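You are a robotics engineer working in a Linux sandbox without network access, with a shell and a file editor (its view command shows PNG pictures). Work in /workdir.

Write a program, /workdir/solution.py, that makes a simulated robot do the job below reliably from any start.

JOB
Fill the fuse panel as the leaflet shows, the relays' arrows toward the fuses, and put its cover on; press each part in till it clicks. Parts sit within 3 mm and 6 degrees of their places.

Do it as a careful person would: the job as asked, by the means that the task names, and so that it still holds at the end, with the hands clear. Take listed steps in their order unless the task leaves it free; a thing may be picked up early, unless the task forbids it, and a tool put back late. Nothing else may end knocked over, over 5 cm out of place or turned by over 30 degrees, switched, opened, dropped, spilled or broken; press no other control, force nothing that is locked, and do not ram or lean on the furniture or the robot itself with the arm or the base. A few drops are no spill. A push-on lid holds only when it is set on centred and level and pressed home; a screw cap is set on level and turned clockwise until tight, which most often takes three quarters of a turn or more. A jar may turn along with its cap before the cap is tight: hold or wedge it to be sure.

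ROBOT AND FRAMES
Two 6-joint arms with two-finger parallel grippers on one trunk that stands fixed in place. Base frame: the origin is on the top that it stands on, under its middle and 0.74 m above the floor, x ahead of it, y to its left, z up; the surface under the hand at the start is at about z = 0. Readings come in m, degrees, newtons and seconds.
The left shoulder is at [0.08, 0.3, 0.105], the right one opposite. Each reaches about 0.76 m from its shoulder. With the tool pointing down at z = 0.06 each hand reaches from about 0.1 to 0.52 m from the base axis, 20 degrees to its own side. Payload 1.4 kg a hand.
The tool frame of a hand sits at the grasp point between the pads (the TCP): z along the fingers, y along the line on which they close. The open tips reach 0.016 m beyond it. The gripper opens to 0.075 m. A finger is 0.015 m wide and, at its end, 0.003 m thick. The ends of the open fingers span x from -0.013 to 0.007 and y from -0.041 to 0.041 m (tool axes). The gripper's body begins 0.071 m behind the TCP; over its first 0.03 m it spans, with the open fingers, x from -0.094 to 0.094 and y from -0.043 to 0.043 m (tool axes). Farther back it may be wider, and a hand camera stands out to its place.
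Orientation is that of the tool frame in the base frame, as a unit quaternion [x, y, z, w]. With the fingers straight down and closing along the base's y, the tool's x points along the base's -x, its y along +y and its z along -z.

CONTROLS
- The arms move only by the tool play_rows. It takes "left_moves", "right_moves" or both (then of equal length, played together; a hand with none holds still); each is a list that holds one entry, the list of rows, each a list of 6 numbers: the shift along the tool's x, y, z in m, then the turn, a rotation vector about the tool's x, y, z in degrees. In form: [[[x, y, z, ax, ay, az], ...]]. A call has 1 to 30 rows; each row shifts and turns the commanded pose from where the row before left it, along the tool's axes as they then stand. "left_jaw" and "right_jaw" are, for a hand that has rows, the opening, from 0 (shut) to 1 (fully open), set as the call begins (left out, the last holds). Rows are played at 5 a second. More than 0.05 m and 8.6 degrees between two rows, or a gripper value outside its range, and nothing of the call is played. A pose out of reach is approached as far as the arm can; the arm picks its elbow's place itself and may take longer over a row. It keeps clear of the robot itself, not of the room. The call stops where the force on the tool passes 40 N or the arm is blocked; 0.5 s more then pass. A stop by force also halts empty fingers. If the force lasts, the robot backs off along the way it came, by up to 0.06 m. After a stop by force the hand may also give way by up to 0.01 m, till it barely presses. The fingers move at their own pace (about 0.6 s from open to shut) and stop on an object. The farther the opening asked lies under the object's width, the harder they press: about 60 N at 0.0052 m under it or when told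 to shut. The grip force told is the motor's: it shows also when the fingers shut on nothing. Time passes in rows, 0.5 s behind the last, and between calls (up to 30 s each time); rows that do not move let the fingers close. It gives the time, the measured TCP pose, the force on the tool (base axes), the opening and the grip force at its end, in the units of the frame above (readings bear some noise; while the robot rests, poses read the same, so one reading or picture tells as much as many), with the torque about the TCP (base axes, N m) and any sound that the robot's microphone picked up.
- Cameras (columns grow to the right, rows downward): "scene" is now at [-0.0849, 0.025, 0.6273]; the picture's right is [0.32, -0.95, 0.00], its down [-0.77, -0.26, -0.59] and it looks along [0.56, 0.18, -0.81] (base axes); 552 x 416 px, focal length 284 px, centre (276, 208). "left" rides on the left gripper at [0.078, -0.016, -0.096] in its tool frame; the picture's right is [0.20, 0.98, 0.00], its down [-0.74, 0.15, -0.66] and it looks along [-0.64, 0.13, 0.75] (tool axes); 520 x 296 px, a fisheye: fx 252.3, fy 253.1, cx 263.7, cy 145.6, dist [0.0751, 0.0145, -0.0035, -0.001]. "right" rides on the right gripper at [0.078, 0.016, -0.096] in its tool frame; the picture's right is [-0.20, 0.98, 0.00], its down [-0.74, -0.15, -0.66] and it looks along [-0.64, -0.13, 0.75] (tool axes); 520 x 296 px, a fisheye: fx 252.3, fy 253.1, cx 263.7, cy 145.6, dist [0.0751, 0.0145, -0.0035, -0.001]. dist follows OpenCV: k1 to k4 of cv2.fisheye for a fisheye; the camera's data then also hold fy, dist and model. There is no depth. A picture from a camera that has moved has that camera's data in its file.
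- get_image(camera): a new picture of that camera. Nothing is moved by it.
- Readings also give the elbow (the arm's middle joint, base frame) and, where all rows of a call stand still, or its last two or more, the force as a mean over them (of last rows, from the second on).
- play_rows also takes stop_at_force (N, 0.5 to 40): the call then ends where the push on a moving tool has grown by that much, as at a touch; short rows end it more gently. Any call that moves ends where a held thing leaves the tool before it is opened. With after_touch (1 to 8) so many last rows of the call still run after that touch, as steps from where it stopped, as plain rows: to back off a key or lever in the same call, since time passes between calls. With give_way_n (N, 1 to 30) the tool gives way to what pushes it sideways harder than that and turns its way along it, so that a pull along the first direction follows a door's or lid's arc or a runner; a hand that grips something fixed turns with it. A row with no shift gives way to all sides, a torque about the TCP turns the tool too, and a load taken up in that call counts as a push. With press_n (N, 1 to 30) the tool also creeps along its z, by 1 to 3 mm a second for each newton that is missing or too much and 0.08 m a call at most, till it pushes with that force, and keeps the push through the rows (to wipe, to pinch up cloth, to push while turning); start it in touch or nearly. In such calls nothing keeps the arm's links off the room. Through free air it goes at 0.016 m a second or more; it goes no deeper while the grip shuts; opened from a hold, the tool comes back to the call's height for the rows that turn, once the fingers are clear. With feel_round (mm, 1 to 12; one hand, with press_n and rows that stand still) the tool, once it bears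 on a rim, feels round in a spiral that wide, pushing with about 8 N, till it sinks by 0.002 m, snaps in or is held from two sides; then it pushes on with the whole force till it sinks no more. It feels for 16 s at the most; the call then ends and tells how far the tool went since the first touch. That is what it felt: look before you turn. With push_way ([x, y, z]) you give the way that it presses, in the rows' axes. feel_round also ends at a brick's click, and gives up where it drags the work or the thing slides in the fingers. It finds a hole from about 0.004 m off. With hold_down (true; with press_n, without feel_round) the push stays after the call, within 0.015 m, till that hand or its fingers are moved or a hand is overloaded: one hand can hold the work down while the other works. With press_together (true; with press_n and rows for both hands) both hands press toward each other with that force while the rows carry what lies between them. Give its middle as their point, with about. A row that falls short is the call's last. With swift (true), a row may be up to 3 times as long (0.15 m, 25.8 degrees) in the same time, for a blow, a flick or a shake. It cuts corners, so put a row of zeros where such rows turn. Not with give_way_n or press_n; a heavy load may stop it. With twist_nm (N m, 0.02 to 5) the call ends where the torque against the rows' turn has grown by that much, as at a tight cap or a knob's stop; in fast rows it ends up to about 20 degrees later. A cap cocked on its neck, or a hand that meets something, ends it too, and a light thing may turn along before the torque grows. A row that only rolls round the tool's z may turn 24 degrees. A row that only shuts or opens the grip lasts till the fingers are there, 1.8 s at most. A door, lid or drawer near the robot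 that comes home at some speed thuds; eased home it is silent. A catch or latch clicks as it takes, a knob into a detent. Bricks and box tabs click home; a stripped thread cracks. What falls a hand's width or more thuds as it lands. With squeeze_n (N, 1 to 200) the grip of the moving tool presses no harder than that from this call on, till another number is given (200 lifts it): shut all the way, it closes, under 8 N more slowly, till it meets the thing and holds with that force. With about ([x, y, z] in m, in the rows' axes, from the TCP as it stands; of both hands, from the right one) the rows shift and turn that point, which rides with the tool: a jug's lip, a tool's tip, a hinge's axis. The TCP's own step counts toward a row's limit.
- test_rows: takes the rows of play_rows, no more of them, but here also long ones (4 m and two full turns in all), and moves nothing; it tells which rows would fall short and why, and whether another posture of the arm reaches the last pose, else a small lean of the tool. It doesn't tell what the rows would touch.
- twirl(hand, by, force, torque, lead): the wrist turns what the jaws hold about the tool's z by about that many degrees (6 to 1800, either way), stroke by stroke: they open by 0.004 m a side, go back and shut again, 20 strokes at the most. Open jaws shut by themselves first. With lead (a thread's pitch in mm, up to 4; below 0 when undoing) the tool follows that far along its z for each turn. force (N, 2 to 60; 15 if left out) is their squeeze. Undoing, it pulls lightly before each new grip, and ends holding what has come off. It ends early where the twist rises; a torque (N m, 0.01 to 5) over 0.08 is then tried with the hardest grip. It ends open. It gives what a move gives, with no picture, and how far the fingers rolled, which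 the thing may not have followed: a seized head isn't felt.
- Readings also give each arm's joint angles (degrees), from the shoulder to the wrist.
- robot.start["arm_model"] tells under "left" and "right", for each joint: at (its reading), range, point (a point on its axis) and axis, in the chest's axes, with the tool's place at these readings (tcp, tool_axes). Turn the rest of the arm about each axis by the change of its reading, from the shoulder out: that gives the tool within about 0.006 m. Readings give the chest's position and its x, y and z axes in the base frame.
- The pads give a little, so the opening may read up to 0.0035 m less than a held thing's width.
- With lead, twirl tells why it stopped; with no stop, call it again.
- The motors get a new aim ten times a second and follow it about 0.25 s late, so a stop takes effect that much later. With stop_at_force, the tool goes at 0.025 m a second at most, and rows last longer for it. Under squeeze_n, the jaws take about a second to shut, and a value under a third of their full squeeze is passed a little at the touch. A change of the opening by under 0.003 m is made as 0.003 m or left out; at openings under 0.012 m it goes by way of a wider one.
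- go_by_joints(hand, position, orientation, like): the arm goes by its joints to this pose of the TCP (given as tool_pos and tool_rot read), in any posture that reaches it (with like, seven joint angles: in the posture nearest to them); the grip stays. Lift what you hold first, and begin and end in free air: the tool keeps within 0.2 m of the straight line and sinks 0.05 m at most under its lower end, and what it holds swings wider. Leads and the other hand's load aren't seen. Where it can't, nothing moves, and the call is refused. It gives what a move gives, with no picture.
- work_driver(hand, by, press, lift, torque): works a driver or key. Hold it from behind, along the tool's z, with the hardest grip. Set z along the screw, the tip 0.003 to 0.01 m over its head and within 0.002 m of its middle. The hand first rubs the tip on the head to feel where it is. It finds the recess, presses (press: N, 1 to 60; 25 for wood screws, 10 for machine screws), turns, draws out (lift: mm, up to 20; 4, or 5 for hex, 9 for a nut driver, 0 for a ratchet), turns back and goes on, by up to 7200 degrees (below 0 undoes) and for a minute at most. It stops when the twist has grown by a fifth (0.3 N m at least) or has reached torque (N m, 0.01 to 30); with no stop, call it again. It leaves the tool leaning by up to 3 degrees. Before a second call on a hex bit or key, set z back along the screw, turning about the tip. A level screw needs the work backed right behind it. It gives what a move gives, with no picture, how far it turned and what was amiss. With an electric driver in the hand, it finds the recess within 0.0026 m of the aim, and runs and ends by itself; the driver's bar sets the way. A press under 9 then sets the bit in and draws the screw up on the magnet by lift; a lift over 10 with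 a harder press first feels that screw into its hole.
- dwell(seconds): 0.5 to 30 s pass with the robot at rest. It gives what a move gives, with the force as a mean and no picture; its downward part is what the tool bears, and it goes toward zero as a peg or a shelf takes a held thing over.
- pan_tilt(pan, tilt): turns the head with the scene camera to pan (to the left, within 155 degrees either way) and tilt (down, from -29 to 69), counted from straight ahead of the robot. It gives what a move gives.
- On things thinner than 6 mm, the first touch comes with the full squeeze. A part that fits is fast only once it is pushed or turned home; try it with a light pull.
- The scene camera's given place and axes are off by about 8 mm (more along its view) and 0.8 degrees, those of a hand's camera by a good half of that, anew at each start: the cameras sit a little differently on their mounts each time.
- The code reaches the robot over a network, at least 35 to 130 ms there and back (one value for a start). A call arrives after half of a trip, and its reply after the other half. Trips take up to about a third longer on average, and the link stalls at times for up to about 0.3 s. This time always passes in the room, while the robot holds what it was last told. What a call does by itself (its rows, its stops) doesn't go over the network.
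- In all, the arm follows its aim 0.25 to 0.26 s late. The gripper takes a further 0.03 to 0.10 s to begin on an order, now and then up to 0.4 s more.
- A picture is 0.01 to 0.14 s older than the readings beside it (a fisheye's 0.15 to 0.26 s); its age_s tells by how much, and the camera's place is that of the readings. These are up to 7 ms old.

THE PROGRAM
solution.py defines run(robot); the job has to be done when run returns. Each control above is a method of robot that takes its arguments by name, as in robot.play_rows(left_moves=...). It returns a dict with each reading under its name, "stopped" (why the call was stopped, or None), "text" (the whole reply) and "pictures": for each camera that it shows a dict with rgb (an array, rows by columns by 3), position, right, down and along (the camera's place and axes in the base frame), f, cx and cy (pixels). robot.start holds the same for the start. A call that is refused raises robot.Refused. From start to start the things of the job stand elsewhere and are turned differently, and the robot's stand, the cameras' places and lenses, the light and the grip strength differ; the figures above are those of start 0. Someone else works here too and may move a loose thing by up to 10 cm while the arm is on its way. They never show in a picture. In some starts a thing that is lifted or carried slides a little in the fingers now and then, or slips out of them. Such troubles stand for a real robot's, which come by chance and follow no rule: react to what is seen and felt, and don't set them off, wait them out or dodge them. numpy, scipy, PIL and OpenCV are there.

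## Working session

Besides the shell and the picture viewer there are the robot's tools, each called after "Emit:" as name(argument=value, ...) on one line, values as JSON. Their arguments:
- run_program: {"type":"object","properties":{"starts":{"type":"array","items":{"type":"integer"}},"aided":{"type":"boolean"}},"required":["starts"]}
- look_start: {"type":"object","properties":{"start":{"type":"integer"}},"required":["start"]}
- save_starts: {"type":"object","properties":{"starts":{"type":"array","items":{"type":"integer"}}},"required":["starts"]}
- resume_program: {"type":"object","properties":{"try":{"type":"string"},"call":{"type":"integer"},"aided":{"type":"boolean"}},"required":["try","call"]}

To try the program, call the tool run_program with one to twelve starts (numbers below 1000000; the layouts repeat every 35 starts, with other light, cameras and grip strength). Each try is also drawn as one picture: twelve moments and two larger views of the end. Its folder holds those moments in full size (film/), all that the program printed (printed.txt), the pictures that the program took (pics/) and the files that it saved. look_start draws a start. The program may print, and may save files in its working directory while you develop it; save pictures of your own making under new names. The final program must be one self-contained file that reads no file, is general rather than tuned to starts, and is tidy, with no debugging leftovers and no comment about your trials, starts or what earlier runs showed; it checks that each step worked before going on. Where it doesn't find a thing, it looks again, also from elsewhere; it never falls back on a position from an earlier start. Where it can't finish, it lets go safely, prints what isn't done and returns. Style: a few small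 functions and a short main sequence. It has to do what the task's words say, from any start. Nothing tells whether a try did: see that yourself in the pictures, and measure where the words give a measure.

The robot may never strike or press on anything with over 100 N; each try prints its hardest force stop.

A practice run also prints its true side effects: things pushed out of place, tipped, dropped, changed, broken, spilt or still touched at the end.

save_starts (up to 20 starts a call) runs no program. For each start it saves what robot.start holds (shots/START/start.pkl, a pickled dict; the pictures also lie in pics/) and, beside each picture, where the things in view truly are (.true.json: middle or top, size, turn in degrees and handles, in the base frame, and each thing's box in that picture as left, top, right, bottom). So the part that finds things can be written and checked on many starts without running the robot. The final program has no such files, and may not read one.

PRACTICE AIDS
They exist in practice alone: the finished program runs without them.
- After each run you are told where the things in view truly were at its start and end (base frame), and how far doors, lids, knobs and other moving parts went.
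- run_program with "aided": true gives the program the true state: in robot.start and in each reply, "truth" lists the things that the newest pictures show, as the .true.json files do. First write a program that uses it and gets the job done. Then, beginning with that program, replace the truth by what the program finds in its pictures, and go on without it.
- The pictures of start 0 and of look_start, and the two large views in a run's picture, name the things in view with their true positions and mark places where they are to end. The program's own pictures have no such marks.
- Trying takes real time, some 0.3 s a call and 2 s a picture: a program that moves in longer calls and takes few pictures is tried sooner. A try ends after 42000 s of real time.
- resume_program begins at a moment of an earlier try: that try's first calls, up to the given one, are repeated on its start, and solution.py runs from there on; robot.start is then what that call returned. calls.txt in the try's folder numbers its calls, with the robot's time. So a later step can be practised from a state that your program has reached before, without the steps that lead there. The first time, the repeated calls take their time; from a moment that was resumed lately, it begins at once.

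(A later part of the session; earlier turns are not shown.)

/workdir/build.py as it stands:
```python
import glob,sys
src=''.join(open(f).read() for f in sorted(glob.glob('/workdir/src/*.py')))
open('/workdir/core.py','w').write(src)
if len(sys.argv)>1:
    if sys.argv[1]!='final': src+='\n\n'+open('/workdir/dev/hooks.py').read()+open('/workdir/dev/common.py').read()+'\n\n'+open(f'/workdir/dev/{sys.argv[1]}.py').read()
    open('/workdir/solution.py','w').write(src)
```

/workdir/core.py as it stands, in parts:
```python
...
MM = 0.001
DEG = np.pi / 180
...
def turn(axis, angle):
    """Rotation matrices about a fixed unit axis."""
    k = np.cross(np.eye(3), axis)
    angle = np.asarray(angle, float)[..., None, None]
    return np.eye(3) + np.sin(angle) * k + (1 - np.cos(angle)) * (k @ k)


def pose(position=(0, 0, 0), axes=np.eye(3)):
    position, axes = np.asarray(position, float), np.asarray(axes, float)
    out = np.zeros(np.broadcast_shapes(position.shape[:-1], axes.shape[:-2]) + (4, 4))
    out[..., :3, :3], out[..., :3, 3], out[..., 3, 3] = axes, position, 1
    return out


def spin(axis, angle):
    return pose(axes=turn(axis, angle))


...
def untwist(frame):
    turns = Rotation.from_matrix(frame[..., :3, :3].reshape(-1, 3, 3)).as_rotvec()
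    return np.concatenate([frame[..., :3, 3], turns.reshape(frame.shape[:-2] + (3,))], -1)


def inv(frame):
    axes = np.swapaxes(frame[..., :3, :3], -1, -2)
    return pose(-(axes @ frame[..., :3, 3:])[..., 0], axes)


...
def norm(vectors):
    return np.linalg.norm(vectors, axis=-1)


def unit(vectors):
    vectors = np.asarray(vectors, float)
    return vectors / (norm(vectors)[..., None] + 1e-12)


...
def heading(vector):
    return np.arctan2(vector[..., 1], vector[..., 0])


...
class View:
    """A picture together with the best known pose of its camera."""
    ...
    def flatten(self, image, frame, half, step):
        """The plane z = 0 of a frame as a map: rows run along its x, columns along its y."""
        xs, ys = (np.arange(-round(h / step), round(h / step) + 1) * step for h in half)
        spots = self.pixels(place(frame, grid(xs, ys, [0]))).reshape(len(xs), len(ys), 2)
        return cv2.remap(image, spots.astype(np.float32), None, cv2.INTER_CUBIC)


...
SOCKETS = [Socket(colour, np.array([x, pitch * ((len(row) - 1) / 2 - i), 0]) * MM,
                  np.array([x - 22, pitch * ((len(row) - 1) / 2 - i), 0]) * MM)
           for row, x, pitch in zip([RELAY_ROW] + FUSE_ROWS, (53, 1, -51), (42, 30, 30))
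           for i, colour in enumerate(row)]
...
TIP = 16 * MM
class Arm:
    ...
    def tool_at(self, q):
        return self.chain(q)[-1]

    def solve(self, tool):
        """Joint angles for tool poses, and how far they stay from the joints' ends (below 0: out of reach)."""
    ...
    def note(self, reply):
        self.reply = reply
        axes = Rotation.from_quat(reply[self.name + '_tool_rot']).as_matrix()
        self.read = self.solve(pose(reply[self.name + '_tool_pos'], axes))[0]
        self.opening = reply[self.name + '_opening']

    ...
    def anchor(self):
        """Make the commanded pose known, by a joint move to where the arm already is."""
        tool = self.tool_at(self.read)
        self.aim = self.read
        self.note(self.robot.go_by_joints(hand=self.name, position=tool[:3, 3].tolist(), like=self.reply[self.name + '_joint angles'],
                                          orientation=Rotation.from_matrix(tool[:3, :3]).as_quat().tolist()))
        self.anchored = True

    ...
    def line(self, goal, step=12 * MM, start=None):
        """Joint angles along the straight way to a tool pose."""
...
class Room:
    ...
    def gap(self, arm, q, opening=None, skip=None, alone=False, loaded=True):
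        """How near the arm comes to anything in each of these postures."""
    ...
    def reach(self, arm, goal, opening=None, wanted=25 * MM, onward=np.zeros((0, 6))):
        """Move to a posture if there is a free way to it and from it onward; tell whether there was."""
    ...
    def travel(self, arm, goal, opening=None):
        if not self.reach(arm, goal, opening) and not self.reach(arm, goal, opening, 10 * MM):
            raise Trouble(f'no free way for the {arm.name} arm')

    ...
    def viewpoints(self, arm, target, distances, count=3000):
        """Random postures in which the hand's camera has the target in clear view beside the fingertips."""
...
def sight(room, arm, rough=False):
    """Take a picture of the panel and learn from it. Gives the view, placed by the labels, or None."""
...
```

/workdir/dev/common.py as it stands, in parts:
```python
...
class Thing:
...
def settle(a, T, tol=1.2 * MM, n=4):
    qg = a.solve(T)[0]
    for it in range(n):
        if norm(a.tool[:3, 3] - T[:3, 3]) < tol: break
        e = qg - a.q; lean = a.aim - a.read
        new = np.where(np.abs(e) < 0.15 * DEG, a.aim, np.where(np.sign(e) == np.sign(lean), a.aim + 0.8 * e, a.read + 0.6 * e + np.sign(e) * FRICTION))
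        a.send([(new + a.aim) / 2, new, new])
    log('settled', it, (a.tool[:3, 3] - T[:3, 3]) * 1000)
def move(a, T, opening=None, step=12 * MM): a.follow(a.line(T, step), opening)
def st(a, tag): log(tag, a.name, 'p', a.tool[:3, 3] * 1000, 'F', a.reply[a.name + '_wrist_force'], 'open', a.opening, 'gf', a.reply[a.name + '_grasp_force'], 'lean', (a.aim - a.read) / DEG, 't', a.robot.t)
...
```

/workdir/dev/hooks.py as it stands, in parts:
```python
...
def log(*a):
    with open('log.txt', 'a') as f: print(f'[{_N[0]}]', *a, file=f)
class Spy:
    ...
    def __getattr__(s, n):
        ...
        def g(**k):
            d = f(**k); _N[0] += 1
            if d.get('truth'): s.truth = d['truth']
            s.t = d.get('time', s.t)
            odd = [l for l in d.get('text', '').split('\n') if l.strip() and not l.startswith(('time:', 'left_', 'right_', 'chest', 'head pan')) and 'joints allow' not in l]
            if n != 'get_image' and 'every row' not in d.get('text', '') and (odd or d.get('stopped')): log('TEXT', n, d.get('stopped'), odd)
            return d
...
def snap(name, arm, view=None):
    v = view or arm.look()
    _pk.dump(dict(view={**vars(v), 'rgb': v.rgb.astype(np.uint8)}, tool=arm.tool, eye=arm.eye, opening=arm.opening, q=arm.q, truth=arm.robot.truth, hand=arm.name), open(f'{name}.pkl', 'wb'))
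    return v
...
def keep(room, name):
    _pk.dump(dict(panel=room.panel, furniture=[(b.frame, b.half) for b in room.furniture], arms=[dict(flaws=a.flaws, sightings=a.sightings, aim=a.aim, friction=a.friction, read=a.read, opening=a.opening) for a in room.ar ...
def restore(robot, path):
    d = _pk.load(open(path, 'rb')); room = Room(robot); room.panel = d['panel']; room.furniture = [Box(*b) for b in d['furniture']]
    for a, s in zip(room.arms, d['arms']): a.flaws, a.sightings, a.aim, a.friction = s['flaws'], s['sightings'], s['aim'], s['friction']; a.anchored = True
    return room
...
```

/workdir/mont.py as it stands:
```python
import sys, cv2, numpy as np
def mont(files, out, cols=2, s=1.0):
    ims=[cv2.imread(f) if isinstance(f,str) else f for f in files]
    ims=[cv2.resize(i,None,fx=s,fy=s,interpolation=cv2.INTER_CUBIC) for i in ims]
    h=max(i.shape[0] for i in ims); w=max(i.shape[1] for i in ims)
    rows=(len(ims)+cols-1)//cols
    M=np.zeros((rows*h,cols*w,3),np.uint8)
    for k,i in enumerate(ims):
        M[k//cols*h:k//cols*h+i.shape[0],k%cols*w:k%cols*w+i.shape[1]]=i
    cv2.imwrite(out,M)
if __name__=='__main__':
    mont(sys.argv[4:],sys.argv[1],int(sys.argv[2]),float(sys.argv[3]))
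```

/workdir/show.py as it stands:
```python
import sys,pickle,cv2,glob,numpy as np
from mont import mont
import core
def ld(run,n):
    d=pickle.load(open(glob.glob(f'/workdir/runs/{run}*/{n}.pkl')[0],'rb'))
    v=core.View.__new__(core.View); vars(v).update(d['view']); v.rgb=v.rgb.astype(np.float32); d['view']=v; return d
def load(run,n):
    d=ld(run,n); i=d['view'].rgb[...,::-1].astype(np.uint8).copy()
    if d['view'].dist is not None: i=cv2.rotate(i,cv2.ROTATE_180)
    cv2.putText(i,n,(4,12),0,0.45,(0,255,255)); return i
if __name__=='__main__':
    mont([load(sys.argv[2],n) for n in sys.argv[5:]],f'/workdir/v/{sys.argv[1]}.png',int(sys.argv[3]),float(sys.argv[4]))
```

Emit:
resume_program(try="008_start3", call=67, aided=true)

```text
start 3: the program crashed; ended at 283 s after 85 calls; force stops 0; side effects: fp fuse8 is still touched; picture: runs/012_start3/film.png
truly, at the start (base frame, m): fifty amp fuse middle [0.477, 0.153, 0.005], turned 30.0 degrees; thirty amp fuse middle [0.545, 0.377, 0.005], turned -72.0 degrees; twenty amp fuse middle [0.427, 0.284, 0.005], turned -90.0 degrees; sixty amp fuse middle [0.47, 0.373, 0.005], turned 84.0 degrees; forty amp fuse middle [0.234, 0.184, 0.005], turned -134.0 degrees; thirty amp fuse middle [0.367, 0.133, 0.005], turned -170.0 degrees; sixty amp fuse middle [0.184, -0.088, 0.005], turned -21.0 degrees; fifty amp fuse middle [0.391, 0.455, 0.005], turned 164.0 degrees; twenty amp fuse middle [0.455, 0.21, 0.005], turned 88.0 degrees; forty amp fuse middle [0.202, 0.021, 0.005], turned -86.0 degrees; thirty amp fuse middle [0.115, 0.018, 0.005], turned -164.0 degrees; grey relay middle [0.159, -0.207, 0.014], turned -145.0 degrees; white relay middle [0.117, -0.045, 0.014], turned 45.0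 degrees; grey relay middle [0.395, -0.384, 0.014], turned -80.0 degrees; grey relay middle [0.439, -0.142, 0.014], turned 155.0 degrees; white relay middle [0.299, -0.462, 0.014], turned -13.0 degrees
truly, at the end (base frame, m): fifty amp fuse middle [0.477, 0.153, 0.005], turned 30.0 degrees; thirty amp fuse middle [0.545, 0.377, 0.005], turned -72.0 degrees; twenty amp fuse middle [0.427, 0.284, 0.005], turned -90.0 degrees; sixty amp fuse middle [0.47, 0.373, 0.005], turned 84.0 degrees; forty amp fuse middle [0.234, 0.184, 0.005], turned -134.0 degrees; thirty amp fuse middle [0.367, 0.133, 0.005], turned -170.0 degrees; sixty amp fuse middle [0.18, 0.082, 0.087], turned -49.0 degrees; fifty amp fuse middle [0.391, 0.455, 0.005], turned 164.0 degrees; twenty amp fuse middle [0.455, 0.21, 0.005], turned 88.0 degrees; forty amp fuse middle [0.202, 0.021, 0.005], turned -86.0 degrees; thirty amp fuse middle [0.115, 0.018, 0.005], turned -164.0 degrees; grey relay middle [0.159, -0.207, 0.014], turned -145.0 degrees; white relay middle [0.117, -0.045, 0.014], turned 45.0 degrees; grey relay middle [0.395, -0.384, 0.014], turned -80.0 degrees; grey relay middle [0.439, -0.142, 0.014], turned 155.0 degrees; white relay middle [0.299, -0.462, 0.014], turned -13.0 degrees
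Traceback (most recent call last):
  File "solution.py", line 774, in run
    room.travel(L, L.solve(T(0.03))[0]); snap('i0', L)
    ~~~~~~~~~~~^^^^^^^^^^^^^^^^^^^^^^^^
  File "solution.py", line 622, in travel
    raise Trouble(f'no free way for the {arm.name} arm')
<run_path>.Trouble: no free way for the left arm
```

```bash
cd /workdir; cat runs/012_start3/log.txt | cut -c1-200 | grep -v "^left_\|^right_"; python3 show.py a 012 3 1 r0 r1 r3 grip hl0 hr0 hl2 hr2 hl3 i0
```

```text
[5] TEXT test_rows None ["right hand would fall short: row 11, 12, 13 (row 11: the arm would meet the robot's body; short by 0.004 m and 2.0 degrees; no clear posture reaches the last pose from here; 
[6] TEXT test_rows None ["right hand would fall short: row 13, 14, 15 (row 13: the arm would meet the robot's body; short by 0.007 m and 4.0 degrees; no clear posture reaches the last pose from here; 
[7] TEXT test_rows None ["right hand would fall short: row 13, 14 (row 13: the arm would meet the robot's body; short by 0.013 m and 4.0 degrees; no clear posture reaches the last pose from here; it d
[8] TEXT test_rows None ["right hand would fall short: row 13, 14 (row 13: the arm would meet the robot's body; short by 0.004 m and 1.0 degrees; no clear posture reaches the last pose from here; it d
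[9] TEXT test_rows None ["right hand would fall short: row 15, 16 (row 15: the arm would meet the robot's body; short by 0.004 m and 1.0 degrees; no clear posture reaches the last pose from here; it d
[10] TEXT test_rows None ["right hand would fall short: row 16, 17 (row 16: the arm would meet the robot's body; short by 0.011 m and 4.0 degrees; no clear posture reaches the last pose from here; it 
[11] TEXT test_rows None ["right hand would fall short: row 14, 15, 16 (row 14: the arm would meet the robot's body; short by 0.018 m and 7.0 degrees; no clear posture reaches the last pose from here;
[12] TEXT test_rows None ["right hand would fall short: row 16, 17, 18 (row 16: the arm would meet the robot's body; short by 0.013 m and 5.0 degrees; no clear posture reaches the last pose from here;
[13] TEXT test_rows None ["right hand would fall short: row 16, 17, 18 (row 16: the arm would meet the robot's body; short by 0.004 m and 1.0 degrees; no clear posture reaches the last pose from here;
[14] TEXT test_rows None ["right hand would fall short: row 12, 13 (row 12: the arm would meet the robot's body; short by 0.008 m and 4.0 degrees; no clear posture reaches the last pose from here; it 
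[15] TEXT test_rows None ["right hand would fall short: row 13, 14 (row 13: the arm would meet the robot's body; short by 0.009 m and 4.0 degrees; no clear posture reaches the last pose from here; it 
[16] TEXT test_rows None ["right hand would fall short: row 12, 13 (row 12: the arm would meet the robot's body; short by 0.008 m and 4.0 degrees; no clear posture reaches the last pose from here; it 
[17] TEXT test_rows None ["right hand would fall short: row 15, 16 (row 15: the arm would meet the robot's body; short by 0.01 m and 6.0 degrees; no clear posture reaches the last pose from here; it d
[18] TEXT test_rows None ["right hand would fall short: row 14, 15, 16 (row 14: the arm would meet the robot's body; short by 0.007 m and 4.0 degrees; no clear posture reaches the last pose from here;
[19] TEXT test_rows None ["right hand would fall short: row 27, 28 (row 27: the arm would meet the robot's body; short by 0.004 m and 1.0 degrees; no clear posture reaches the last pose from here; it 
[46] settled 2 [0.24 0.15 0.07]
[47] down right p [182.83 -88.85  19.04] F [0.0, -0.3, 6.4] open 0.0452 gf 0.1 lean [ 0.41  0.88  1.29 -1.58 -0.63  0.38] t 238.2
[49] grip right p [183.96 -86.62  18.69] F [1.0, -0.3, 6.6] open 0.0284 gf 53.1 lean [ 0.32  0.88  1.24 -0.91 -0.69  0.47] t 240.1
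[51] lift right p [184.49 -88.31  65.76] F [1.1, -0.7, -2.3] open 0.0281 gf 53.3 lean [ 0.49 -0.94 -1.2   1.3  -0.44 -0.82] t 241.9
[52] meet [[-0.49  0.62  0.61  0.17]
 [ 0.55  0.77 -0.33  0.08]
 [-0.68  0.18 -0.72  0.1 ]
 [ 0.    0.    0.    1.  ]]
[54] offer right p [189.09  67.42  94.02] F [-3.9, -2.1, -0.4] open 0.0281 gf 53.0 lean [-0.38  0.67 -0.6  -0.77  1.78 -0.7 ] t 245.0
[55] TEXT test_rows None ['left hand would fall short: row 20, 21, 22, 23, 24, 25, 26, 27, 28, 29, 30 (row 20: the arm would meet the other arm; short by 0.013 m and 8.0 degrees; another posture of th
[56] TEXT test_rows None ['left hand would fall short: row 21, 22, 23, 24, 25, 26, 27, 28, 29, 30 (row 21: the arm would meet the other arm; short by 0.016 m and 7.0 degrees; another posture of the ar
[59] pre left p [135.77  98.83 131.24] F [1.2, 0.4, 2.2] open 0.0251 gf 0.1 lean [-0.61  0.18  0.49 -0.14  1.   -0.76] t 262.9
[62] kept offer
[66] settled 3 [ 0.11 -0.7  -0.93]
[66] near left p [156.96  86.91 110.8 ] F [0.5, -0.9, -3.2] open 0.0251 gf 0.0 lean [-0.43 -0.97 -1.04  1.16  0.82  0.79] t 268.2
[69] at left p [168.46  83.86  97.43] F [-1.4, 0.8, 1.9] open 0.0251 gf 0.0 lean [ 0.05  0.64  0.33 -0.36 -0.7  -0.44] t 269.9
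[69] time: 269.9
[73] grip left p [171.02  82.49  98.64] F [-0.2, -0.3, 2.8] open 0.0083 gf 52.8 lean [-0.35  0.67  0.32  0.46 -0.96 -0.21] t 272.0
[73] grip right p [190.11  69.31  94.71] F [-3.8, -1.9, -2.1] open 0.0281 gf 53.2 lean [-0.33  0.49 -0.58 -0.07  1.2  -0.5 ] t 272.0
[74] open right p [190.1   69.3   94.81] F [-2.7, -2.5, 0.0] open 0.0449 gf 0.0 lean [-0.33  0.5  -0.57 -0.09  1.2  -0.5 ] t 273.4
[77] has left p [170.1   81.97  97.68] F [-1.3, -0.6, 1.9] open 0.0083 gf 53.1 lean [-0.35  0.6   0.38  0.42 -0.45 -0.06] t 275.1
[80] TEXT test_rows None ['left hand would fall short: row 16, 17 (row 16: joint 4 at its end (1 is at the shoulder); short by 0.006 m and 3.0 degrees; no clear posture reaches the last pose from here
[81] TEXT test_rows None ['left hand would fall short: row 18, 19 (row 18: joint 4 at its end (1 is at the shoulder); short by 0.005 m and 3.0 degrees; no clear posture reaches the last pose from here
[82] TEXT test_rows None ['left hand would fall short: row 17, 18, 19 (row 17: joint 4 at its end (1 is at the shoulder); short by 0.006 m and 2.0 degrees; no clear posture reaches the last pose from 
[83] TEXT test_rows None ['left hand would fall short: row 16, 17 (row 16: joint 4 at its end (1 is at the shoulder); short by 0.006 m and 3.0 degrees; no clear posture reaches the last pose from here
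[84] TEXT test_rows None ['left hand would fall short: row 18, 19 (row 18: joint 4 at its end (1 is at the shoulder); short by 0.01 m and 6.0 degrees; no clear posture reaches the last pose from here;
[85] TEXT test_rows None ['left hand would fall short: row 19 (row 19: joint 4 at its end (1 is at the shoulder); short by 0.019 m and 7.0 degrees; no clear posture reaches the last pose from here; itTraceback (most recent call last):
  File "/workdir/show.py", line 12, in <module>
    mont([load(sys.argv[2],n) for n in sys.argv[5:]],f'/workdir/v/{sys.argv[1]}.png',int(sys.argv[3]),float(sys.argv[4]))
          ~~~~^^^^^^^^^^^^^^^
  File "/workdir/show.py", line 8, in load
    d=ld(run,n); i=d['view'].rgb[...,::-1].astype(np.uint8).copy()
  File "/workdir/show.py", line 5, in ld
    d=pickle.load(open(glob.glob(f'/workdir/runs/{run}*/{n}.pkl')[0],'rb'))
                       ~~~~~~~~~~~~~~~~~~~~~~~~~~~~~~~~~~~~~~~~~~^^^
IndexError: list index out of range
```

View /workdir/v/a.png

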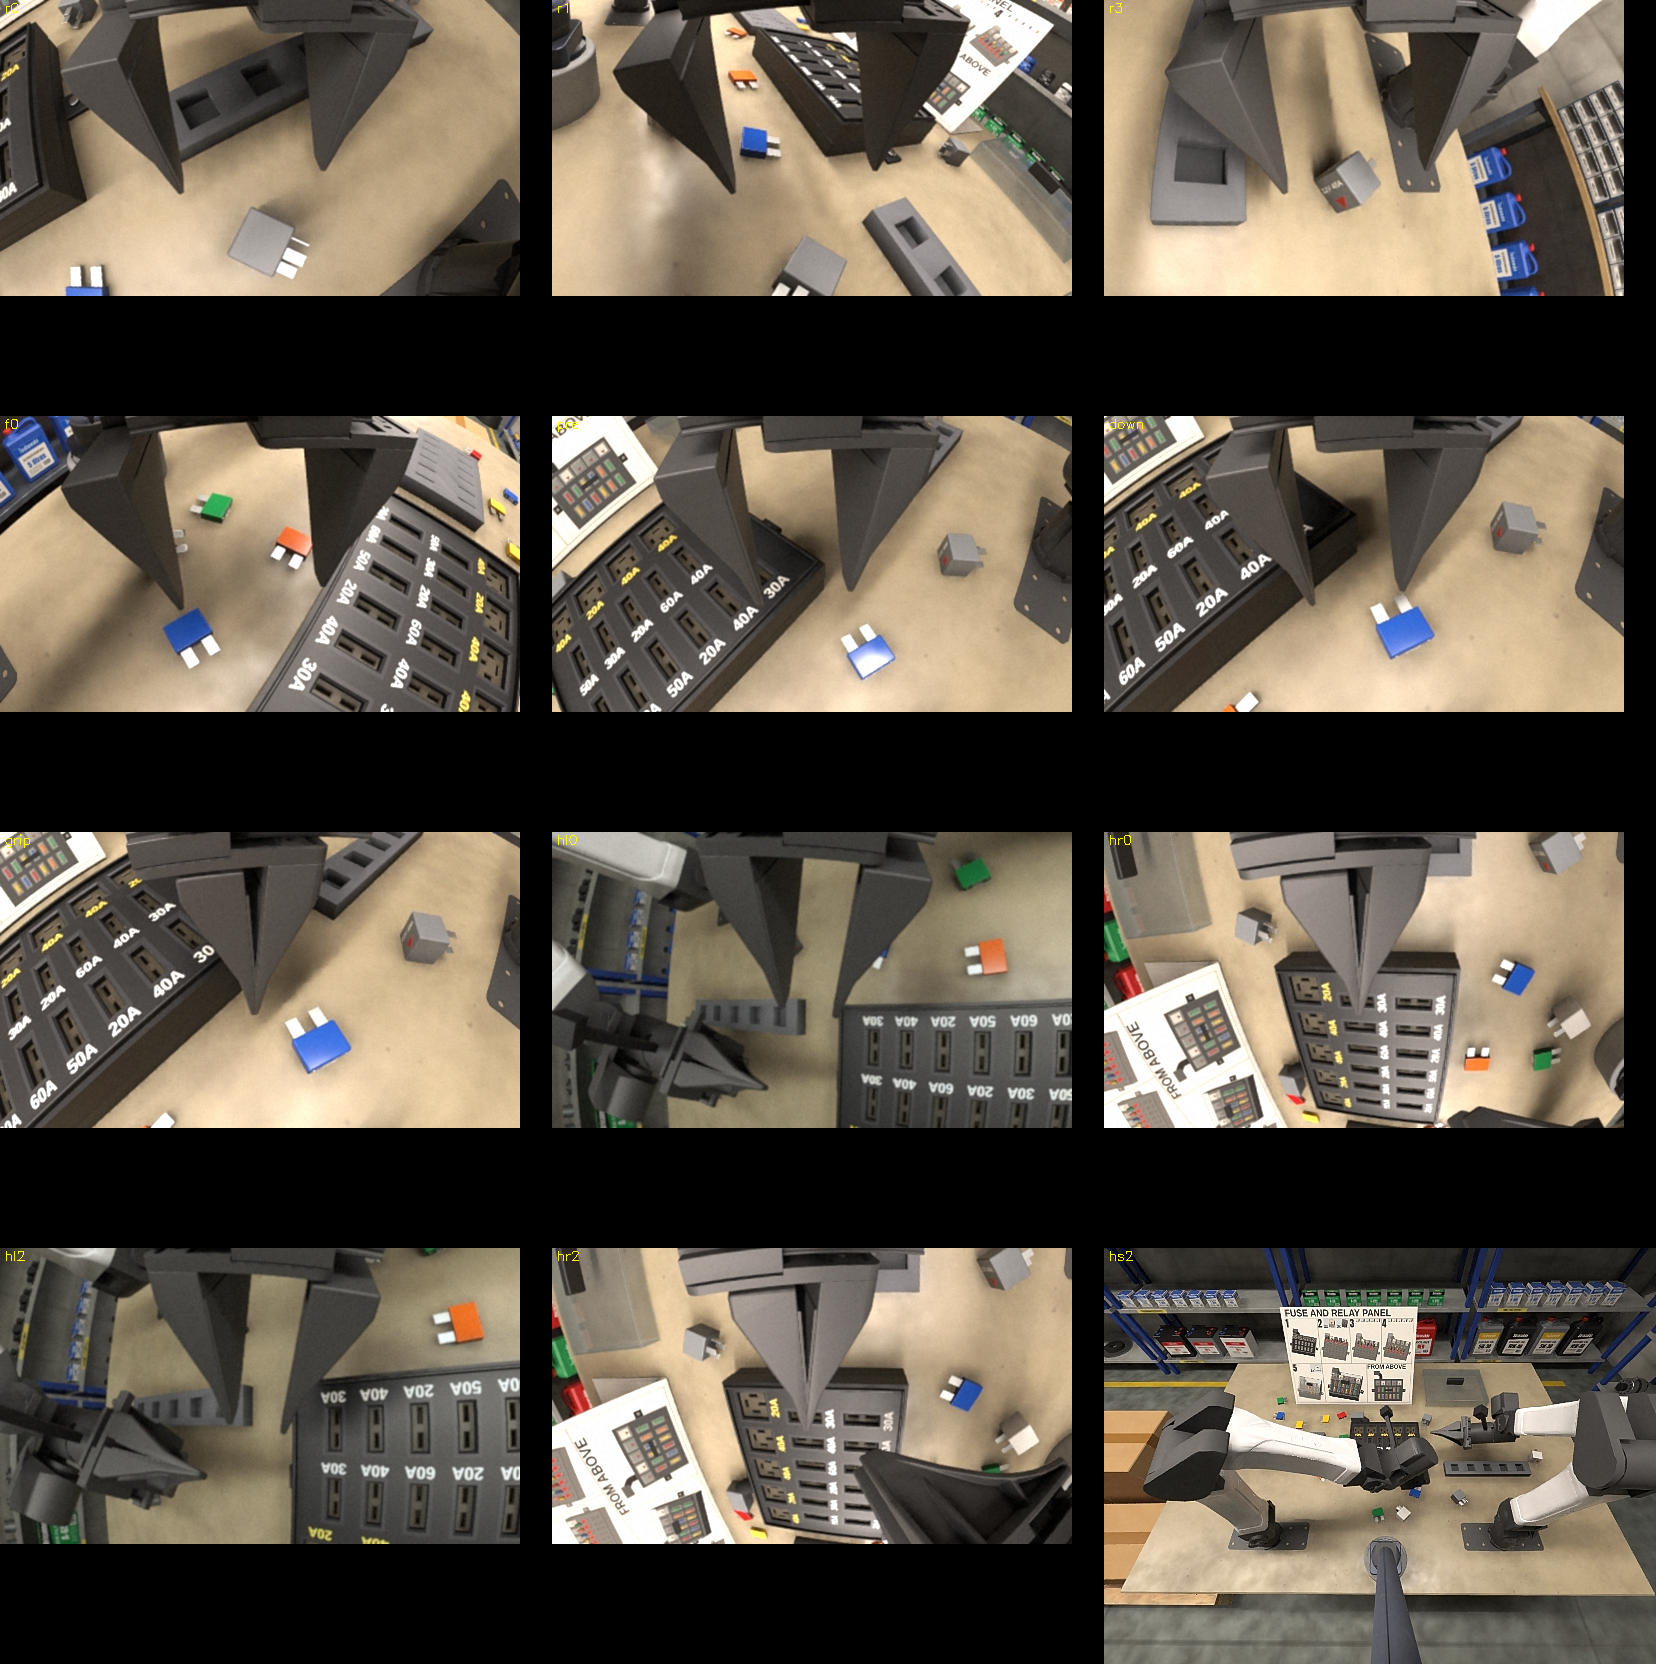

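```bash
cd /workdir; cat > crop.py <<'E'
import sys
from show import *
ims=[]
for n in sys.argv[4:]:
    i=load(sys.argv[1],n)[110:296,150:370].copy(); cv2.putText(i,n,(4,12),0,0.4,(0,255,255)); ims.append(i)
mont(ims,'/workdir/v/a.png',int(sys.argv[2]),float(sys.argv[3]))
E
rm v/a.png; python3 crop.py 012 4 1.7 r0 r2 r3 f0 grip hl0 hl2 hl3
```

```text
(no output)
```

View /workdir/v/a.png

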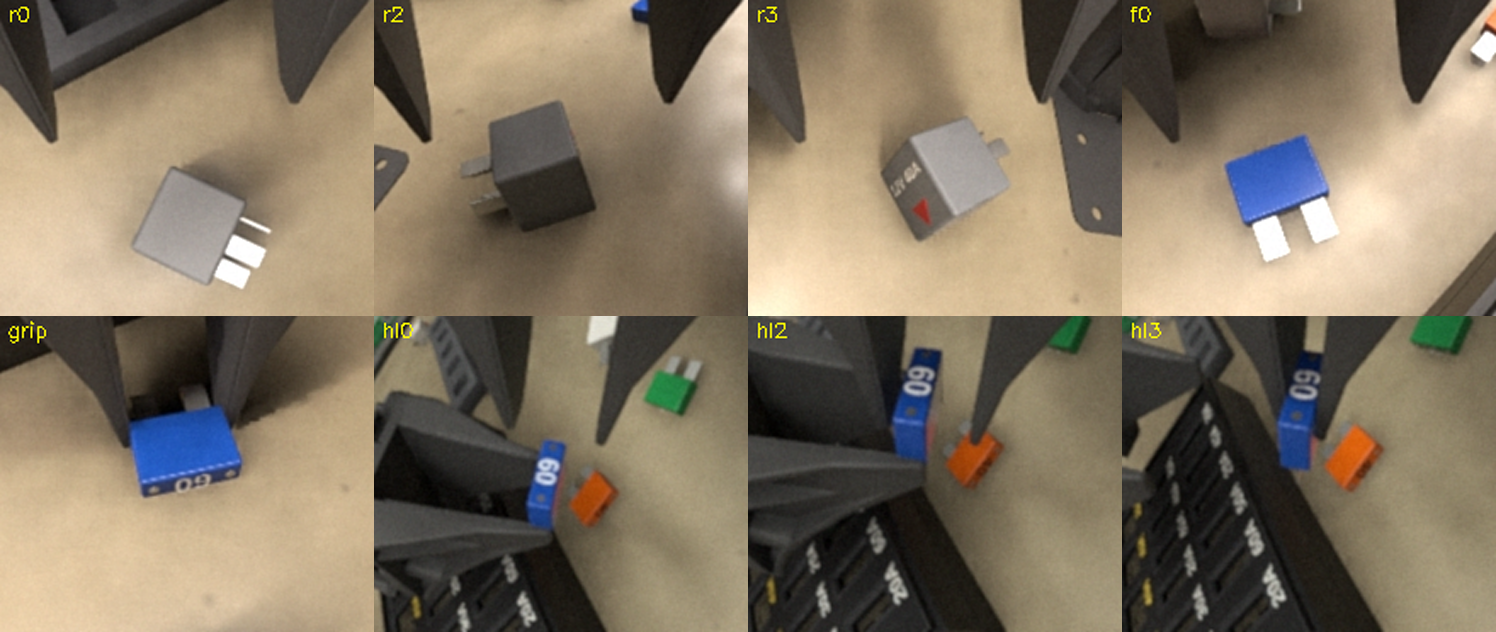

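```bash
cd /workdir; sed -n 143,148p runs/012_start3/calls.txt; sed -i "s/log('TEXT', n, d.get('stopped'), odd)/log('TEXT', n, d.get('stopped') or '', *[__import__('re').sub(r'(\\\\d+, )+', '', o)[:150] for o in odd])/" dev/hooks.py; grep -n "TEXT" dev/hooks.py; cat > dev/e4.py <<'E'
def run(robot):
    robot = Spy(robot); room = restore(robot, '/workdir/runs/008_start3/cal.state'); L, R = room.arms
    L.anchor(); st(L, 'anch')
    TT = spin(Z, 90 * DEG) @ pose([0, 0, 0.009 - TIP]); L.load = Thing('blue', inv(TT))
    S = room.panel @ pose(SOCKETS[12].mouth) @ spin(Y, 180 * DEG) @ spin(Z, -90 * DEG)
    T = lambda h, dx=0, dy=0: pose([dx, dy, 0.034 + h]) @ S @ TT
    room.travel(L, L.solve(T(0.02))[0]); v = sight(room, L); log('sight', v is not None); snap('i0', L, v)
    keep(room, 'hover')
    def rel(): return (inv(S) @ L.tool @ inv(TT) @ pose([0, 0, 0.034]))[:3, 3][[1, 0, 2]] * 1000
    def show(tag): log(tag, 'blade tip', rel().round(1), 'F', L.reply['left_wrist_force'], 'lean', ((L.aim - L.read) / DEG).round(1), 'op', L.opening)
    for k, (dx, dy) in enumerate([(0, 0), (0, 0.002), (0, -0.002), (0.003, 0), (-0.003, 0), (0, 0.004)]):
        move(L, T(0.004, dx, dy)); settle(L, T(0.004, dx, dy)); show(f'off {dx} {dy}')
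        if k == 0: snap('i1', L)
        for h in (-0.004, -0.009, -0.014, -0.019, -0.024):
            move(L, T(h, dx, dy), step=3 * MM); show(h)
            if rel()[2] < -h * 1000 - 6: break
        if k == 0: snap('i2', L)
        move(L, pose([0, 0, 0.025]) @ L.tool)
E
python3 build.py e4
```

```text
143 275.2 s get_image
144 275.3 s get_image
145 275.5 s test_rows
146 280.5 s play_rows
147 280.7 s test_rows
148 280.9 s test_rows
17:            if n != 'get_image' and 'every row' not in d.get('text', '') and (odd or d.get('stopped')): log('TEXT', n, d.get('stopped') or '', *[__import__('re').sub(r'(\d+, )+', '', o)[:150] for o in odd])
```

Emit:
resume_program(try="012_start3", call=146)

```text
start 3: the program ran to its end; ended at 358 s after 68 calls; force stops 0; side effects: fp fuse8 is still touched; picture: runs/013_start3/film.png
truly, at the start (base frame, m): fifty amp fuse middle [0.477, 0.153, 0.005], turned 30.0 degrees; thirty amp fuse middle [0.545, 0.377, 0.005], turned -72.0 degrees; twenty amp fuse middle [0.427, 0.284, 0.005], turned -90.0 degrees; sixty amp fuse middle [0.47, 0.373, 0.005], turned 84.0 degrees; forty amp fuse middle [0.234, 0.184, 0.005], turned -134.0 degrees; thirty amp fuse middle [0.367, 0.133, 0.005], turned -170.0 degrees; sixty amp fuse middle [0.184, -0.088, 0.005], turned -21.0 degrees; fifty amp fuse middle [0.391, 0.455, 0.005], turned 164.0 degrees; twenty amp fuse middle [0.455, 0.21, 0.005], turned 88.0 degrees; forty amp fuse middle [0.202, 0.021, 0.005], turned -86.0 degrees; thirty amp fuse middle [0.115, 0.018, 0.005], turned -164.0 degrees; grey relay middle [0.159, -0.207, 0.014], turned -145.0 degrees; white relay middle [0.117, -0.045, 0.014], turned 45.0 degrees; grey relay middle [0.395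, -0.384, 0.014], turned -80.0 degrees; grey relay middle [0.439, -0.142, 0.014], turned 155.0 degrees; white relay middle [0.299, -0.462, 0.014], turned -13.0 degrees
truly, at the end (base frame, m): fifty amp fuse middle [0.477, 0.153, 0.005], turned 30.0 degrees; thirty amp fuse middle [0.545, 0.377, 0.005], turned -72.0 degrees; twenty amp fuse middle [0.427, 0.284, 0.005], turned -90.0 degrees; sixty amp fuse middle [0.47, 0.373, 0.005], turned 84.0 degrees; forty amp fuse middle [0.234, 0.184, 0.005], turned -134.0 degrees; thirty amp fuse middle [0.367, 0.133, 0.005], turned -170.0 degrees; sixty amp fuse middle [0.277, 0.05, 0.074], turned 89.0 degrees; fifty amp fuse middle [0.391, 0.455, 0.005], turned 164.0 degrees; twenty amp fuse middle [0.455, 0.21, 0.005], turned 88.0 degrees; forty amp fuse middle [0.202, 0.021, 0.005], turned -86.0 degrees; thirty amp fuse middle [0.115, 0.018, 0.005], turned -164.0 degrees; grey relay middle [0.159, -0.207, 0.014], turned -145.0 degrees; white relay middle [0.117, -0.045, 0.014], turned 45.0 degrees; grey relay middle [0.395, -0.384, 0.014], turned -80.0 degrees; grey relay middle [0.439, -0.142, 0.014], turned 155.0 degrees; clear cover middle [0.601, -0.26, 0.028], turned -91.0 degrees
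```

```bash
cd /workdir; cat runs/013_start3/log.txt | cut -c1-200 | grep -v settled
```

```text
[1] anch left p [169.28  81.67  97.51] F [0.0, 0.6, 0.7] open 0.0079 gf 53.2 lean [ 0.1  -0.02 -0.06  0.08 -0.21 -0.11] t 281.3
[4] sight True
[4] kept hover
[7] off 0 0 blade tip [ 0.1  0.6 -3.5] F [-3.0, 3.0, -1.1] lean [-0.3  0.9 -0.7  0.6  0.5 -0.6] op 0.0079
[9] -0.004 blade tip [ 0.5 -0.6  3.4] F [0.4, 0.5, 1.8] lean [-0.3  1.3  0.6 -0.7  0.7 -0.5] op 0.0079
[10] -0.009 blade tip [ 0.7 -0.5  8.5] F [0.6, 0.3, 1.7] lean [-0.2  1.   1.  -1.   0.4  0.6] op 0.0079
[11] -0.014 blade tip [-0.4  0.6 13.3] F [0.0, -0.6, 3.0] lean [ 0.4  1.   0.9 -0.7 -0.7  0.3] op 0.0079
[12] -0.019 blade tip [-0.9  1.  16.5] F [-0.2, -0.4, 3.8] lean [ 0.2  0.9  1.6 -1.3 -0.5 -0.8] op 0.0079
[13] -0.024 blade tip [-0.8  1.1 16.6] F [2.9, -2.7, 9.1] lean [-0.3  1.1  2.3 -2.2  0.8 -0.6] op 0.0079
[20] off 0 0.002 blade tip [ 0.6 -3.5 -4.2] F [-3.8, 3.1, -2.1] lean [-0.3  1.1 -1.1 -0.6  0.6  0.4] op 0.0079
[21] -0.004 blade tip [ 1.5 -1.8  4.6] F [0.3, 1.0, 2.0] lean [-0.2  1.2  0.3 -0.4 -0.5 -0.7] op 0.0079
[22] -0.009 blade tip [ 0.9 -3.5  9.5] F [-0.8, 0.5, 1.0] lean [ 0.4  1.3  0.3 -0.5  0.4 -0.5] op 0.0079
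[23] -0.014 blade tip [-0.8 -1.5 14.2] F [0.0, -0.5, 1.7] lean [ 0.4  1.   0.8 -0.5 -0.8  0.7] op 0.0079
[24] -0.019 blade tip [-0.7 -1.4 16.5] F [1.2, -2.1, 4.9] lean [ 0.3  1.2  1.2 -0.9 -0.8  0.7] op 0.0079
[25] -0.024 blade tip [-0.6 -1.4 16.7] F [2.5, -1.9, 10.1] lean [ 0.2  1.3  2.  -2.1 -0.5  0.7] op 0.0083
[31] off 0 -0.002 blade tip [ 0.4  2.6 -4.3] F [-2.1, 1.8, -2.0] lean [ 0.1  0.9 -0.8  0.4  0.5 -0.8] op 0.0079
[32] -0.004 blade tip [0.2 0.9 5.8] F [-0.2, -0.7, 1.4] lean [ 0.3  1.   0.3 -0.4  0.5 -0.5] op 0.0079
[33] -0.009 blade tip [0.3 1.8 8.2] F [0.4, 0.7, 2.2] lean [ 0.2  1.2  0.7 -0.7 -0.5  0.7] op 0.0079
[34] -0.014 blade tip [-0.6  1.2 13.5] F [1.0, 1.2, 2.2] lean [-0.2  1.3  0.5 -0.5  0.2  0.2] op 0.0079
[35] -0.019 blade tip [-0.9  2.1 16.5] F [-0.7, 1.0, 3.1] lean [ 0.2  1.3  1.  -0.8 -0.7 -0.4] op 0.0079
[36] -0.024 blade tip [-0.7  2.2 16.8] F [2.7, 0.0, 9.1] lean [-0.5  1.6  1.6 -1.7 -0.4  0.8] op 0.0083
[42] off 0.003 0 blade tip [-3.7  0.4 -3.7] F [2.1, -2.3, -2.1] lean [-0.3 -1.1 -0.8  0.7  0.4  0.5] op 0.0079
[43] -0.004 blade tip [-2.6 -0.8  5.2] F [-0.4, 0.6, 2.2] lean [-0.2  1.   0.6 -0.6  0.4 -0.9] op 0.0079
[44] -0.009 blade tip [-2.4 -0.   9.3] F [-1.1, 0.2, 1.7] lean [ 0.3  0.9  0.9 -0.8 -0.6 -0.5] op 0.0079
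[45] -0.014 blade tip [-3.2 -1.2 14.3] F [0.2, 0.8, 1.5] lean [ 0.3  1.   0.7 -0.8  0.3  0.6] op 0.0079
[46] -0.019 blade tip [-3.6 -1.6 16.6] F [0.5, -1.6, 5.8] lean [ 0.2  1.1  1.2 -1.3 -0.8  0.5] op 0.0083
[47] -0.024 blade tip [-3.5 -1.2 16.7] F [2.1, -1.1, 7.7] lean [-0.4  1.3  2.  -2.3 -0.8 -0.5] op 0.0083
[52] off -0.003 0 blade tip [ 2.9  0.3 -5.1] F [-3.4, 3.4, -2.8] lean [-0.3  1.1 -0.8  0.3 -0.4 -0.5] op 0.0079
[53] -0.004 blade tip [4.  0.2 4.1] F [0.4, 1.0, 2.2] lean [-0.2  1.1  0.7 -0.6 -0.6 -0.4] op 0.0079
[54] -0.009 blade tip [ 4.  -1.1  9.3] F [-1.1, -0.1, 1.9] lean [ 0.5  1.2  0.5 -0.7  0.4  0.5] op 0.0079
[55] -0.014 blade tip [ 3.8 -1.1 10.7] F [2.2, -0.9, 6.3] lean [ 0.2  1.4  1.  -1.3 -0.6 -0.5] op 0.0079
[56] -0.019 blade tip [ 3.7 -1.1 10.9] F [2.9, -0.4, 9.2] lean [-0.3  1.5  1.9 -2.4  0.6  0.7] op 0.0083
[62] off 0 0.004 blade tip [-0.8 -4.  -4.6] F [0.0, -0.2, -2.4] lean [-0.4 -1.1 -0.6  0.2 -0.4  0.6] op 0.0079
[63] -0.004 blade tip [ 1.1 -6.3  5.7] F [4.6, -3.3, 1.6] lean [-0.4 -1.1  0.5 -0.8  0.5  0.5] op 0.0079
[64] -0.009 blade tip [ 1.4 -3.9  9.4] F [3.8, -3.4, 0.8] lean [-0.3 -0.9  0.5 -0.6 -0.5 -0.6] op 0.0079
[65] -0.014 blade tip [ 0.2 -3.3 12.2] F [0.1, -1.7, 2.9] lean [ 0.4  1.3  0.9 -0.7  0.7 -0.5] op 0.0079
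[66] -0.019 blade tip [-1.  -3.  16.6] F [0.6, -1.8, 4.3] lean [ 0.3  1.3  0.9 -0.6  0.7  0.6] op 0.0079
[67] -0.024 blade tip [-1.1 -2.9 16.8] F [2.5, -3.1, 10.3] lean [ 0.3  1.5  1.8 -1.7  0.7  0.6] op 0.0079
```

```bash
cd /workdir; cat > dev/e5.py <<'E'
def run(robot):
    robot = Spy(robot); room = restore(robot, '/workdir/runs/013_start3/hover.state'); L, R = room.arms
    L.aim = L.read + np.array([0.2, 0.9, 1.6, -1.3, -0.5, -0.8]) * DEG
    TT = spin(Z, 90 * DEG) @ pose([0, 0, 0.009 - TIP]); L.load = Thing('blue', inv(TT))
    S = room.panel @ pose(SOCKETS[12].mouth) @ spin(Y, 180 * DEG) @ spin(Z, -90 * DEG)
    def rel(): return (inv(S) @ L.tool @ inv(TT) @ pose([0, 0, 0.034]))[:3, 3][[1, 0, 2]] * 1000
    def show(tag): log(tag, 'tip', rel().round(1), 'tilt', (untwist(inv(S) @ L.tool @ inv(TT))[3:] / DEG).round(1), 'F', L.reply['left_wrist_force'], 'op', L.opening, robot.t)
    show('start')
    for n in (6, 10, 14, 18, 22, 26, 30):
        L.note(robot.play_rows(left_moves=[[[0] * 6] * 8], press_n=n)); show(n)
    snap('p0', L)
    L.note(robot.play_rows(left_moves=[[[0] * 6] * 4])); show('still')
    L.note(robot.play_rows(left_moves=[[[0] * 6] * 4], left_jaw=0.25)); show('open')
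    L.note(robot.play_rows(left_moves=[[[0, 0, -0.01, 0, 0, 0]] * 4])); show('up'); L.load = None
    snap('p1', L); L.anchor(); show('anch')
    Q = room.viewpoints(L, S[:3, 3], (0.13, 0.16), 6000); Q = Q[room.gap(L, Q, 0.075) > 0.03]
    d = unit((L.tool_at(Q) @ L.eye)[:, :3, 3] - S[:3, 3])
    for k, w in enumerate(([0, 0, 1], [-1, 0, 1], [0, 1, 1], [-1, 1, 0.7])):
        any(room.reach(L, q, 0.075) for q in Q[np.argsort(-d @ unit(w))[:5]]); v = sight(room, L); snap(f'v{k}', L, v); log(v is not None)
    keep(room, 'end'); log(room.panel[:3, 3] * 1000, heading(room.panel[:3, 0]) / DEG)
E
python3 build.py e5
```

```text
(no output)
```

Emit:
resume_program(try="013_start3", call=158)

```text
start 3: the program ran to its end; ended at 326 s after 25 calls; force stops 0; side effects: none; picture: runs/014_start3/film.png
truly, at the start (base frame, m): fifty amp fuse middle [0.477, 0.153, 0.005], turned 30.0 degrees; thirty amp fuse middle [0.545, 0.377, 0.005], turned -72.0 degrees; twenty amp fuse middle [0.427, 0.284, 0.005], turned -90.0 degrees; sixty amp fuse middle [0.47, 0.373, 0.005], turned 84.0 degrees; forty amp fuse middle [0.234, 0.184, 0.005], turned -134.0 degrees; thirty amp fuse middle [0.367, 0.133, 0.005], turned -170.0 degrees; sixty amp fuse middle [0.184, -0.088, 0.005], turned -21.0 degrees; fifty amp fuse middle [0.391, 0.455, 0.005], turned 164.0 degrees; twenty amp fuse middle [0.455, 0.21, 0.005], turned 88.0 degrees; forty amp fuse middle [0.202, 0.021, 0.005], turned -86.0 degrees; thirty amp fuse middle [0.115, 0.018, 0.005], turned -164.0 degrees; grey relay middle [0.159, -0.207, 0.014], turned -145.0 degrees; white relay middle [0.117, -0.045, 0.014], turned 45.0 degrees; grey relay middle [0.395, -0.384, 0.014], turned -80.0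 degrees; grey relay middle [0.439, -0.142, 0.014], turned 155.0 degrees; white relay middle [0.299, -0.462, 0.014], turned -13.0 degrees
truly, at the end (base frame, m): fifty amp fuse middle [0.477, 0.153, 0.005], turned 30.0 degrees; twenty amp fuse middle [0.427, 0.284, 0.005], turned -90.0 degrees; sixty amp fuse middle [0.47, 0.373, 0.005], turned 84.0 degrees; forty amp fuse middle [0.234, 0.184, 0.005], turned -134.0 degrees; thirty amp fuse middle [0.367, 0.133, 0.005], turned -170.0 degrees; sixty amp fuse middle [0.279, 0.06, 0.045], turned -90.0 degrees; fifty amp fuse middle [0.391, 0.455, 0.005], turned 164.0 degrees; twenty amp fuse middle [0.455, 0.21, 0.005], turned 88.0 degrees; forty amp fuse middle [0.202, 0.021, 0.005], turned -86.0 degrees; thirty amp fuse middle [0.115, 0.018, 0.005], turned -164.0 degrees; grey relay middle [0.159, -0.207, 0.014], turned -145.0 degrees; white relay middle [0.117, -0.045, 0.014], turned 45.0 degrees; grey relay middle [0.395, -0.384, 0.014], turned -80.0 degrees; grey relay middle [0.439, -0.142, 0.014], turned 155.0 degrees; clear cover middle [0.601, -0.26, 0.028], turned -91.0 degrees; fuse panel leaflet middle [0.621, 0.111, 0.133], turned -90.0 degrees
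```

```bash
cd /workdir; cat runs/014_start3/log.txt | cut -c1-250 | grep -v settled
```

```text
[0] start tip [-1.2  0.8 16.6] tilt [-0.1  0.1 -0.1] F [0.3, -0.7, 3.7] op 0.0079 0
[1] 6 tip [-1.   1.  16.7] tilt [-0.1  0.3 -0.1] F [2.4, -2.2, 8.7] op 0.0079 297.3
[2] 10 tip [-0.9  1.1 16.9] tilt [-0.2  0.6 -0.1] F [2.1, -1.8, 11.0] op 0.0083 299.5
[3] 14 tip [-0.8  1.2 17.2] tilt [-0.2  1.3 -0.2] F [2.8, -1.7, 14.0] op 0.0083 301.7
[4] 18 tip [-0.4  1.9 17.3] tilt [ 0.2  2.  -0.1] F [3.2, -1.0, 18.9] op 0.0083 304.0
[5] 22 tip [-0.5  2.  17.6] tilt [ 0.5  2.4 -0.3] F [2.9, 0.5, 21.1] op 0.0083 306.2
[6] 26 tip [-0.3  0.7 18.9] tilt [ 0.4  2.8 -0.3] F [1.8, 0.8, 26.3] op 0.0083 308.4
[7] 30 tip [ 0.7 -0.2 21.9] tilt [ 0.1  3.2 -0.2] F [2.6, 2.9, 28.9] op 0.0083 310.6
[9] still tip [ 0.7 -0.2 21.9] tilt [ 0.1  3.2 -0.2] F [2.2, 2.3, 29.1] op 0.0083 312.2
[10] open tip [-2.4  3.  27.4] tilt [ 0.6  3.8 -0.1] F [1.3, 1.8, 25.9] op 0.0191 313.8
[11] up tip [-2.1  2.2 26.2] tilt [-0.3  2.3 -0. ] F [-2.4, 4.1, 2.8] op 0.0191 315.2
[13] anch tip [-2.   2.7 25.8] tilt [-0.4  2.6  0.1] F [0.5, 0.1, 0.7] op 0.0191 316.2
[16] True
[19] True
[22] True
[25] True
[25] kept end
[25] [325.78  -8.71  41.8 ] -1.7317435146050848
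```

```bash
cd /workdir; rm v/a.png; python3 show.py a 014 2 1 p0 p1 v0 v2; python3 - <<'E'
from show import *
for n in ('p0','v0'):
    print([t for t in ld('014',n)['truth'] or [] if 'sixty' in t['name']])
E
tail -28 runs/014_start3/calls.txt | head -14
```

```text
[]
[]
156 293.1 s play_rows
157 294.1 s play_rows
158 295.1 s play_rows
159 297.3 s play_rows
160 299.5 s play_rows
161 301.7 s play_rows
162 304.0 s play_rows
163 306.2 s play_rows
164 308.4 s play_rows
165 310.6 s play_rows
166 310.7 s get_image
167 312.2 s play_rows
168 313.8 s play_rows
169 315.2 s play_rows
```

View /workdir/v/a.png

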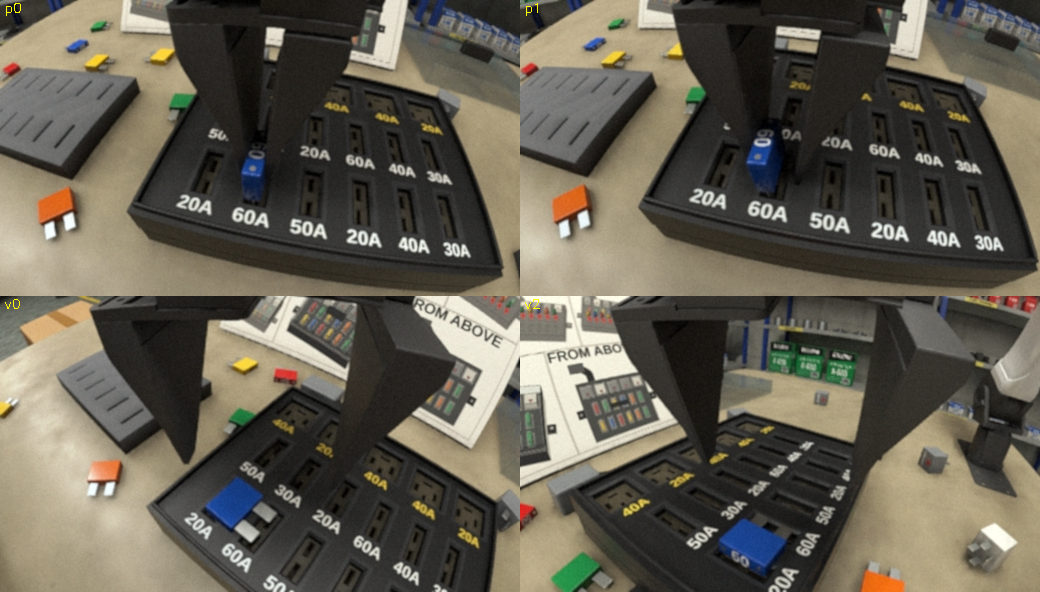

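```bash
cd /workdir; cat > t6.py <<'E'
from show import *
from core import *
def ruler(im,step,every=5):
    im=np.ascontiguousarray(np.clip(im,0,255).astype(np.uint8)[::-1,::-1,::-1]); h,w=im.shape[:2]; k=every*MM/step
    for i in range(-20,21):
        x=int(round(w//2+i*k)); y=int(round(h//2+i*k)); l=12 if i%2==0 else 6
        cv2.line(im,(x,0),(x,l),(0,0,255)); cv2.line(im,(0,y),(l,y),(0,0,255)); cv2.line(im,(x,h-1),(x,h-1-l),(0,0,255)); cv2.line(im,(w-1,y),(w-1-l,y),(0,0,255))
    return im
ims=[]
v=ld('012','f0')['view']
for z in (0.009,0.0045): ims.append(ruler(v.flatten(v.rgb,pose([0.184,-0.088,z],turn(Z,-21*DEG)),(0.025,0.025),0.125*MM),0.125*MM))
v=ld('012','r0')['view']
for z in (0.028,0.014): ims.append(ruler(v.flatten(v.rgb,pose([0.159,-0.207,z],turn(Z,-145*DEG)),(0.025,0.025),0.125*MM),0.125*MM))
O,L,T=pickle.load(open('cal2.pkl','rb'))
for c,zz in (([0.001,0.015],0),([0.001,0.015],-0.006),([0.053,0],0),([0.053,0],-0.006)):
    st=[]
    for o in O:
        C=pose([0,-0.87*MM,0])@o['C']; d=C[:3,3]-[*c,0]
        if norm(d)<0.22 and unit(d)[2]>0.85:
            v=View(o['d']['p'],C); im=v.flatten(v.rgb,pose([*c,zz]),(0.025,0.025),0.125*MM); st.append(im/np.median(im))
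    ims.append(ruler(np.median(st,0)*110,0.125*MM))
print(len(st))
mont(ims,'v/a.png',4,1)
E
rm v/a.png; python3 t6.py
```

```text
9
```

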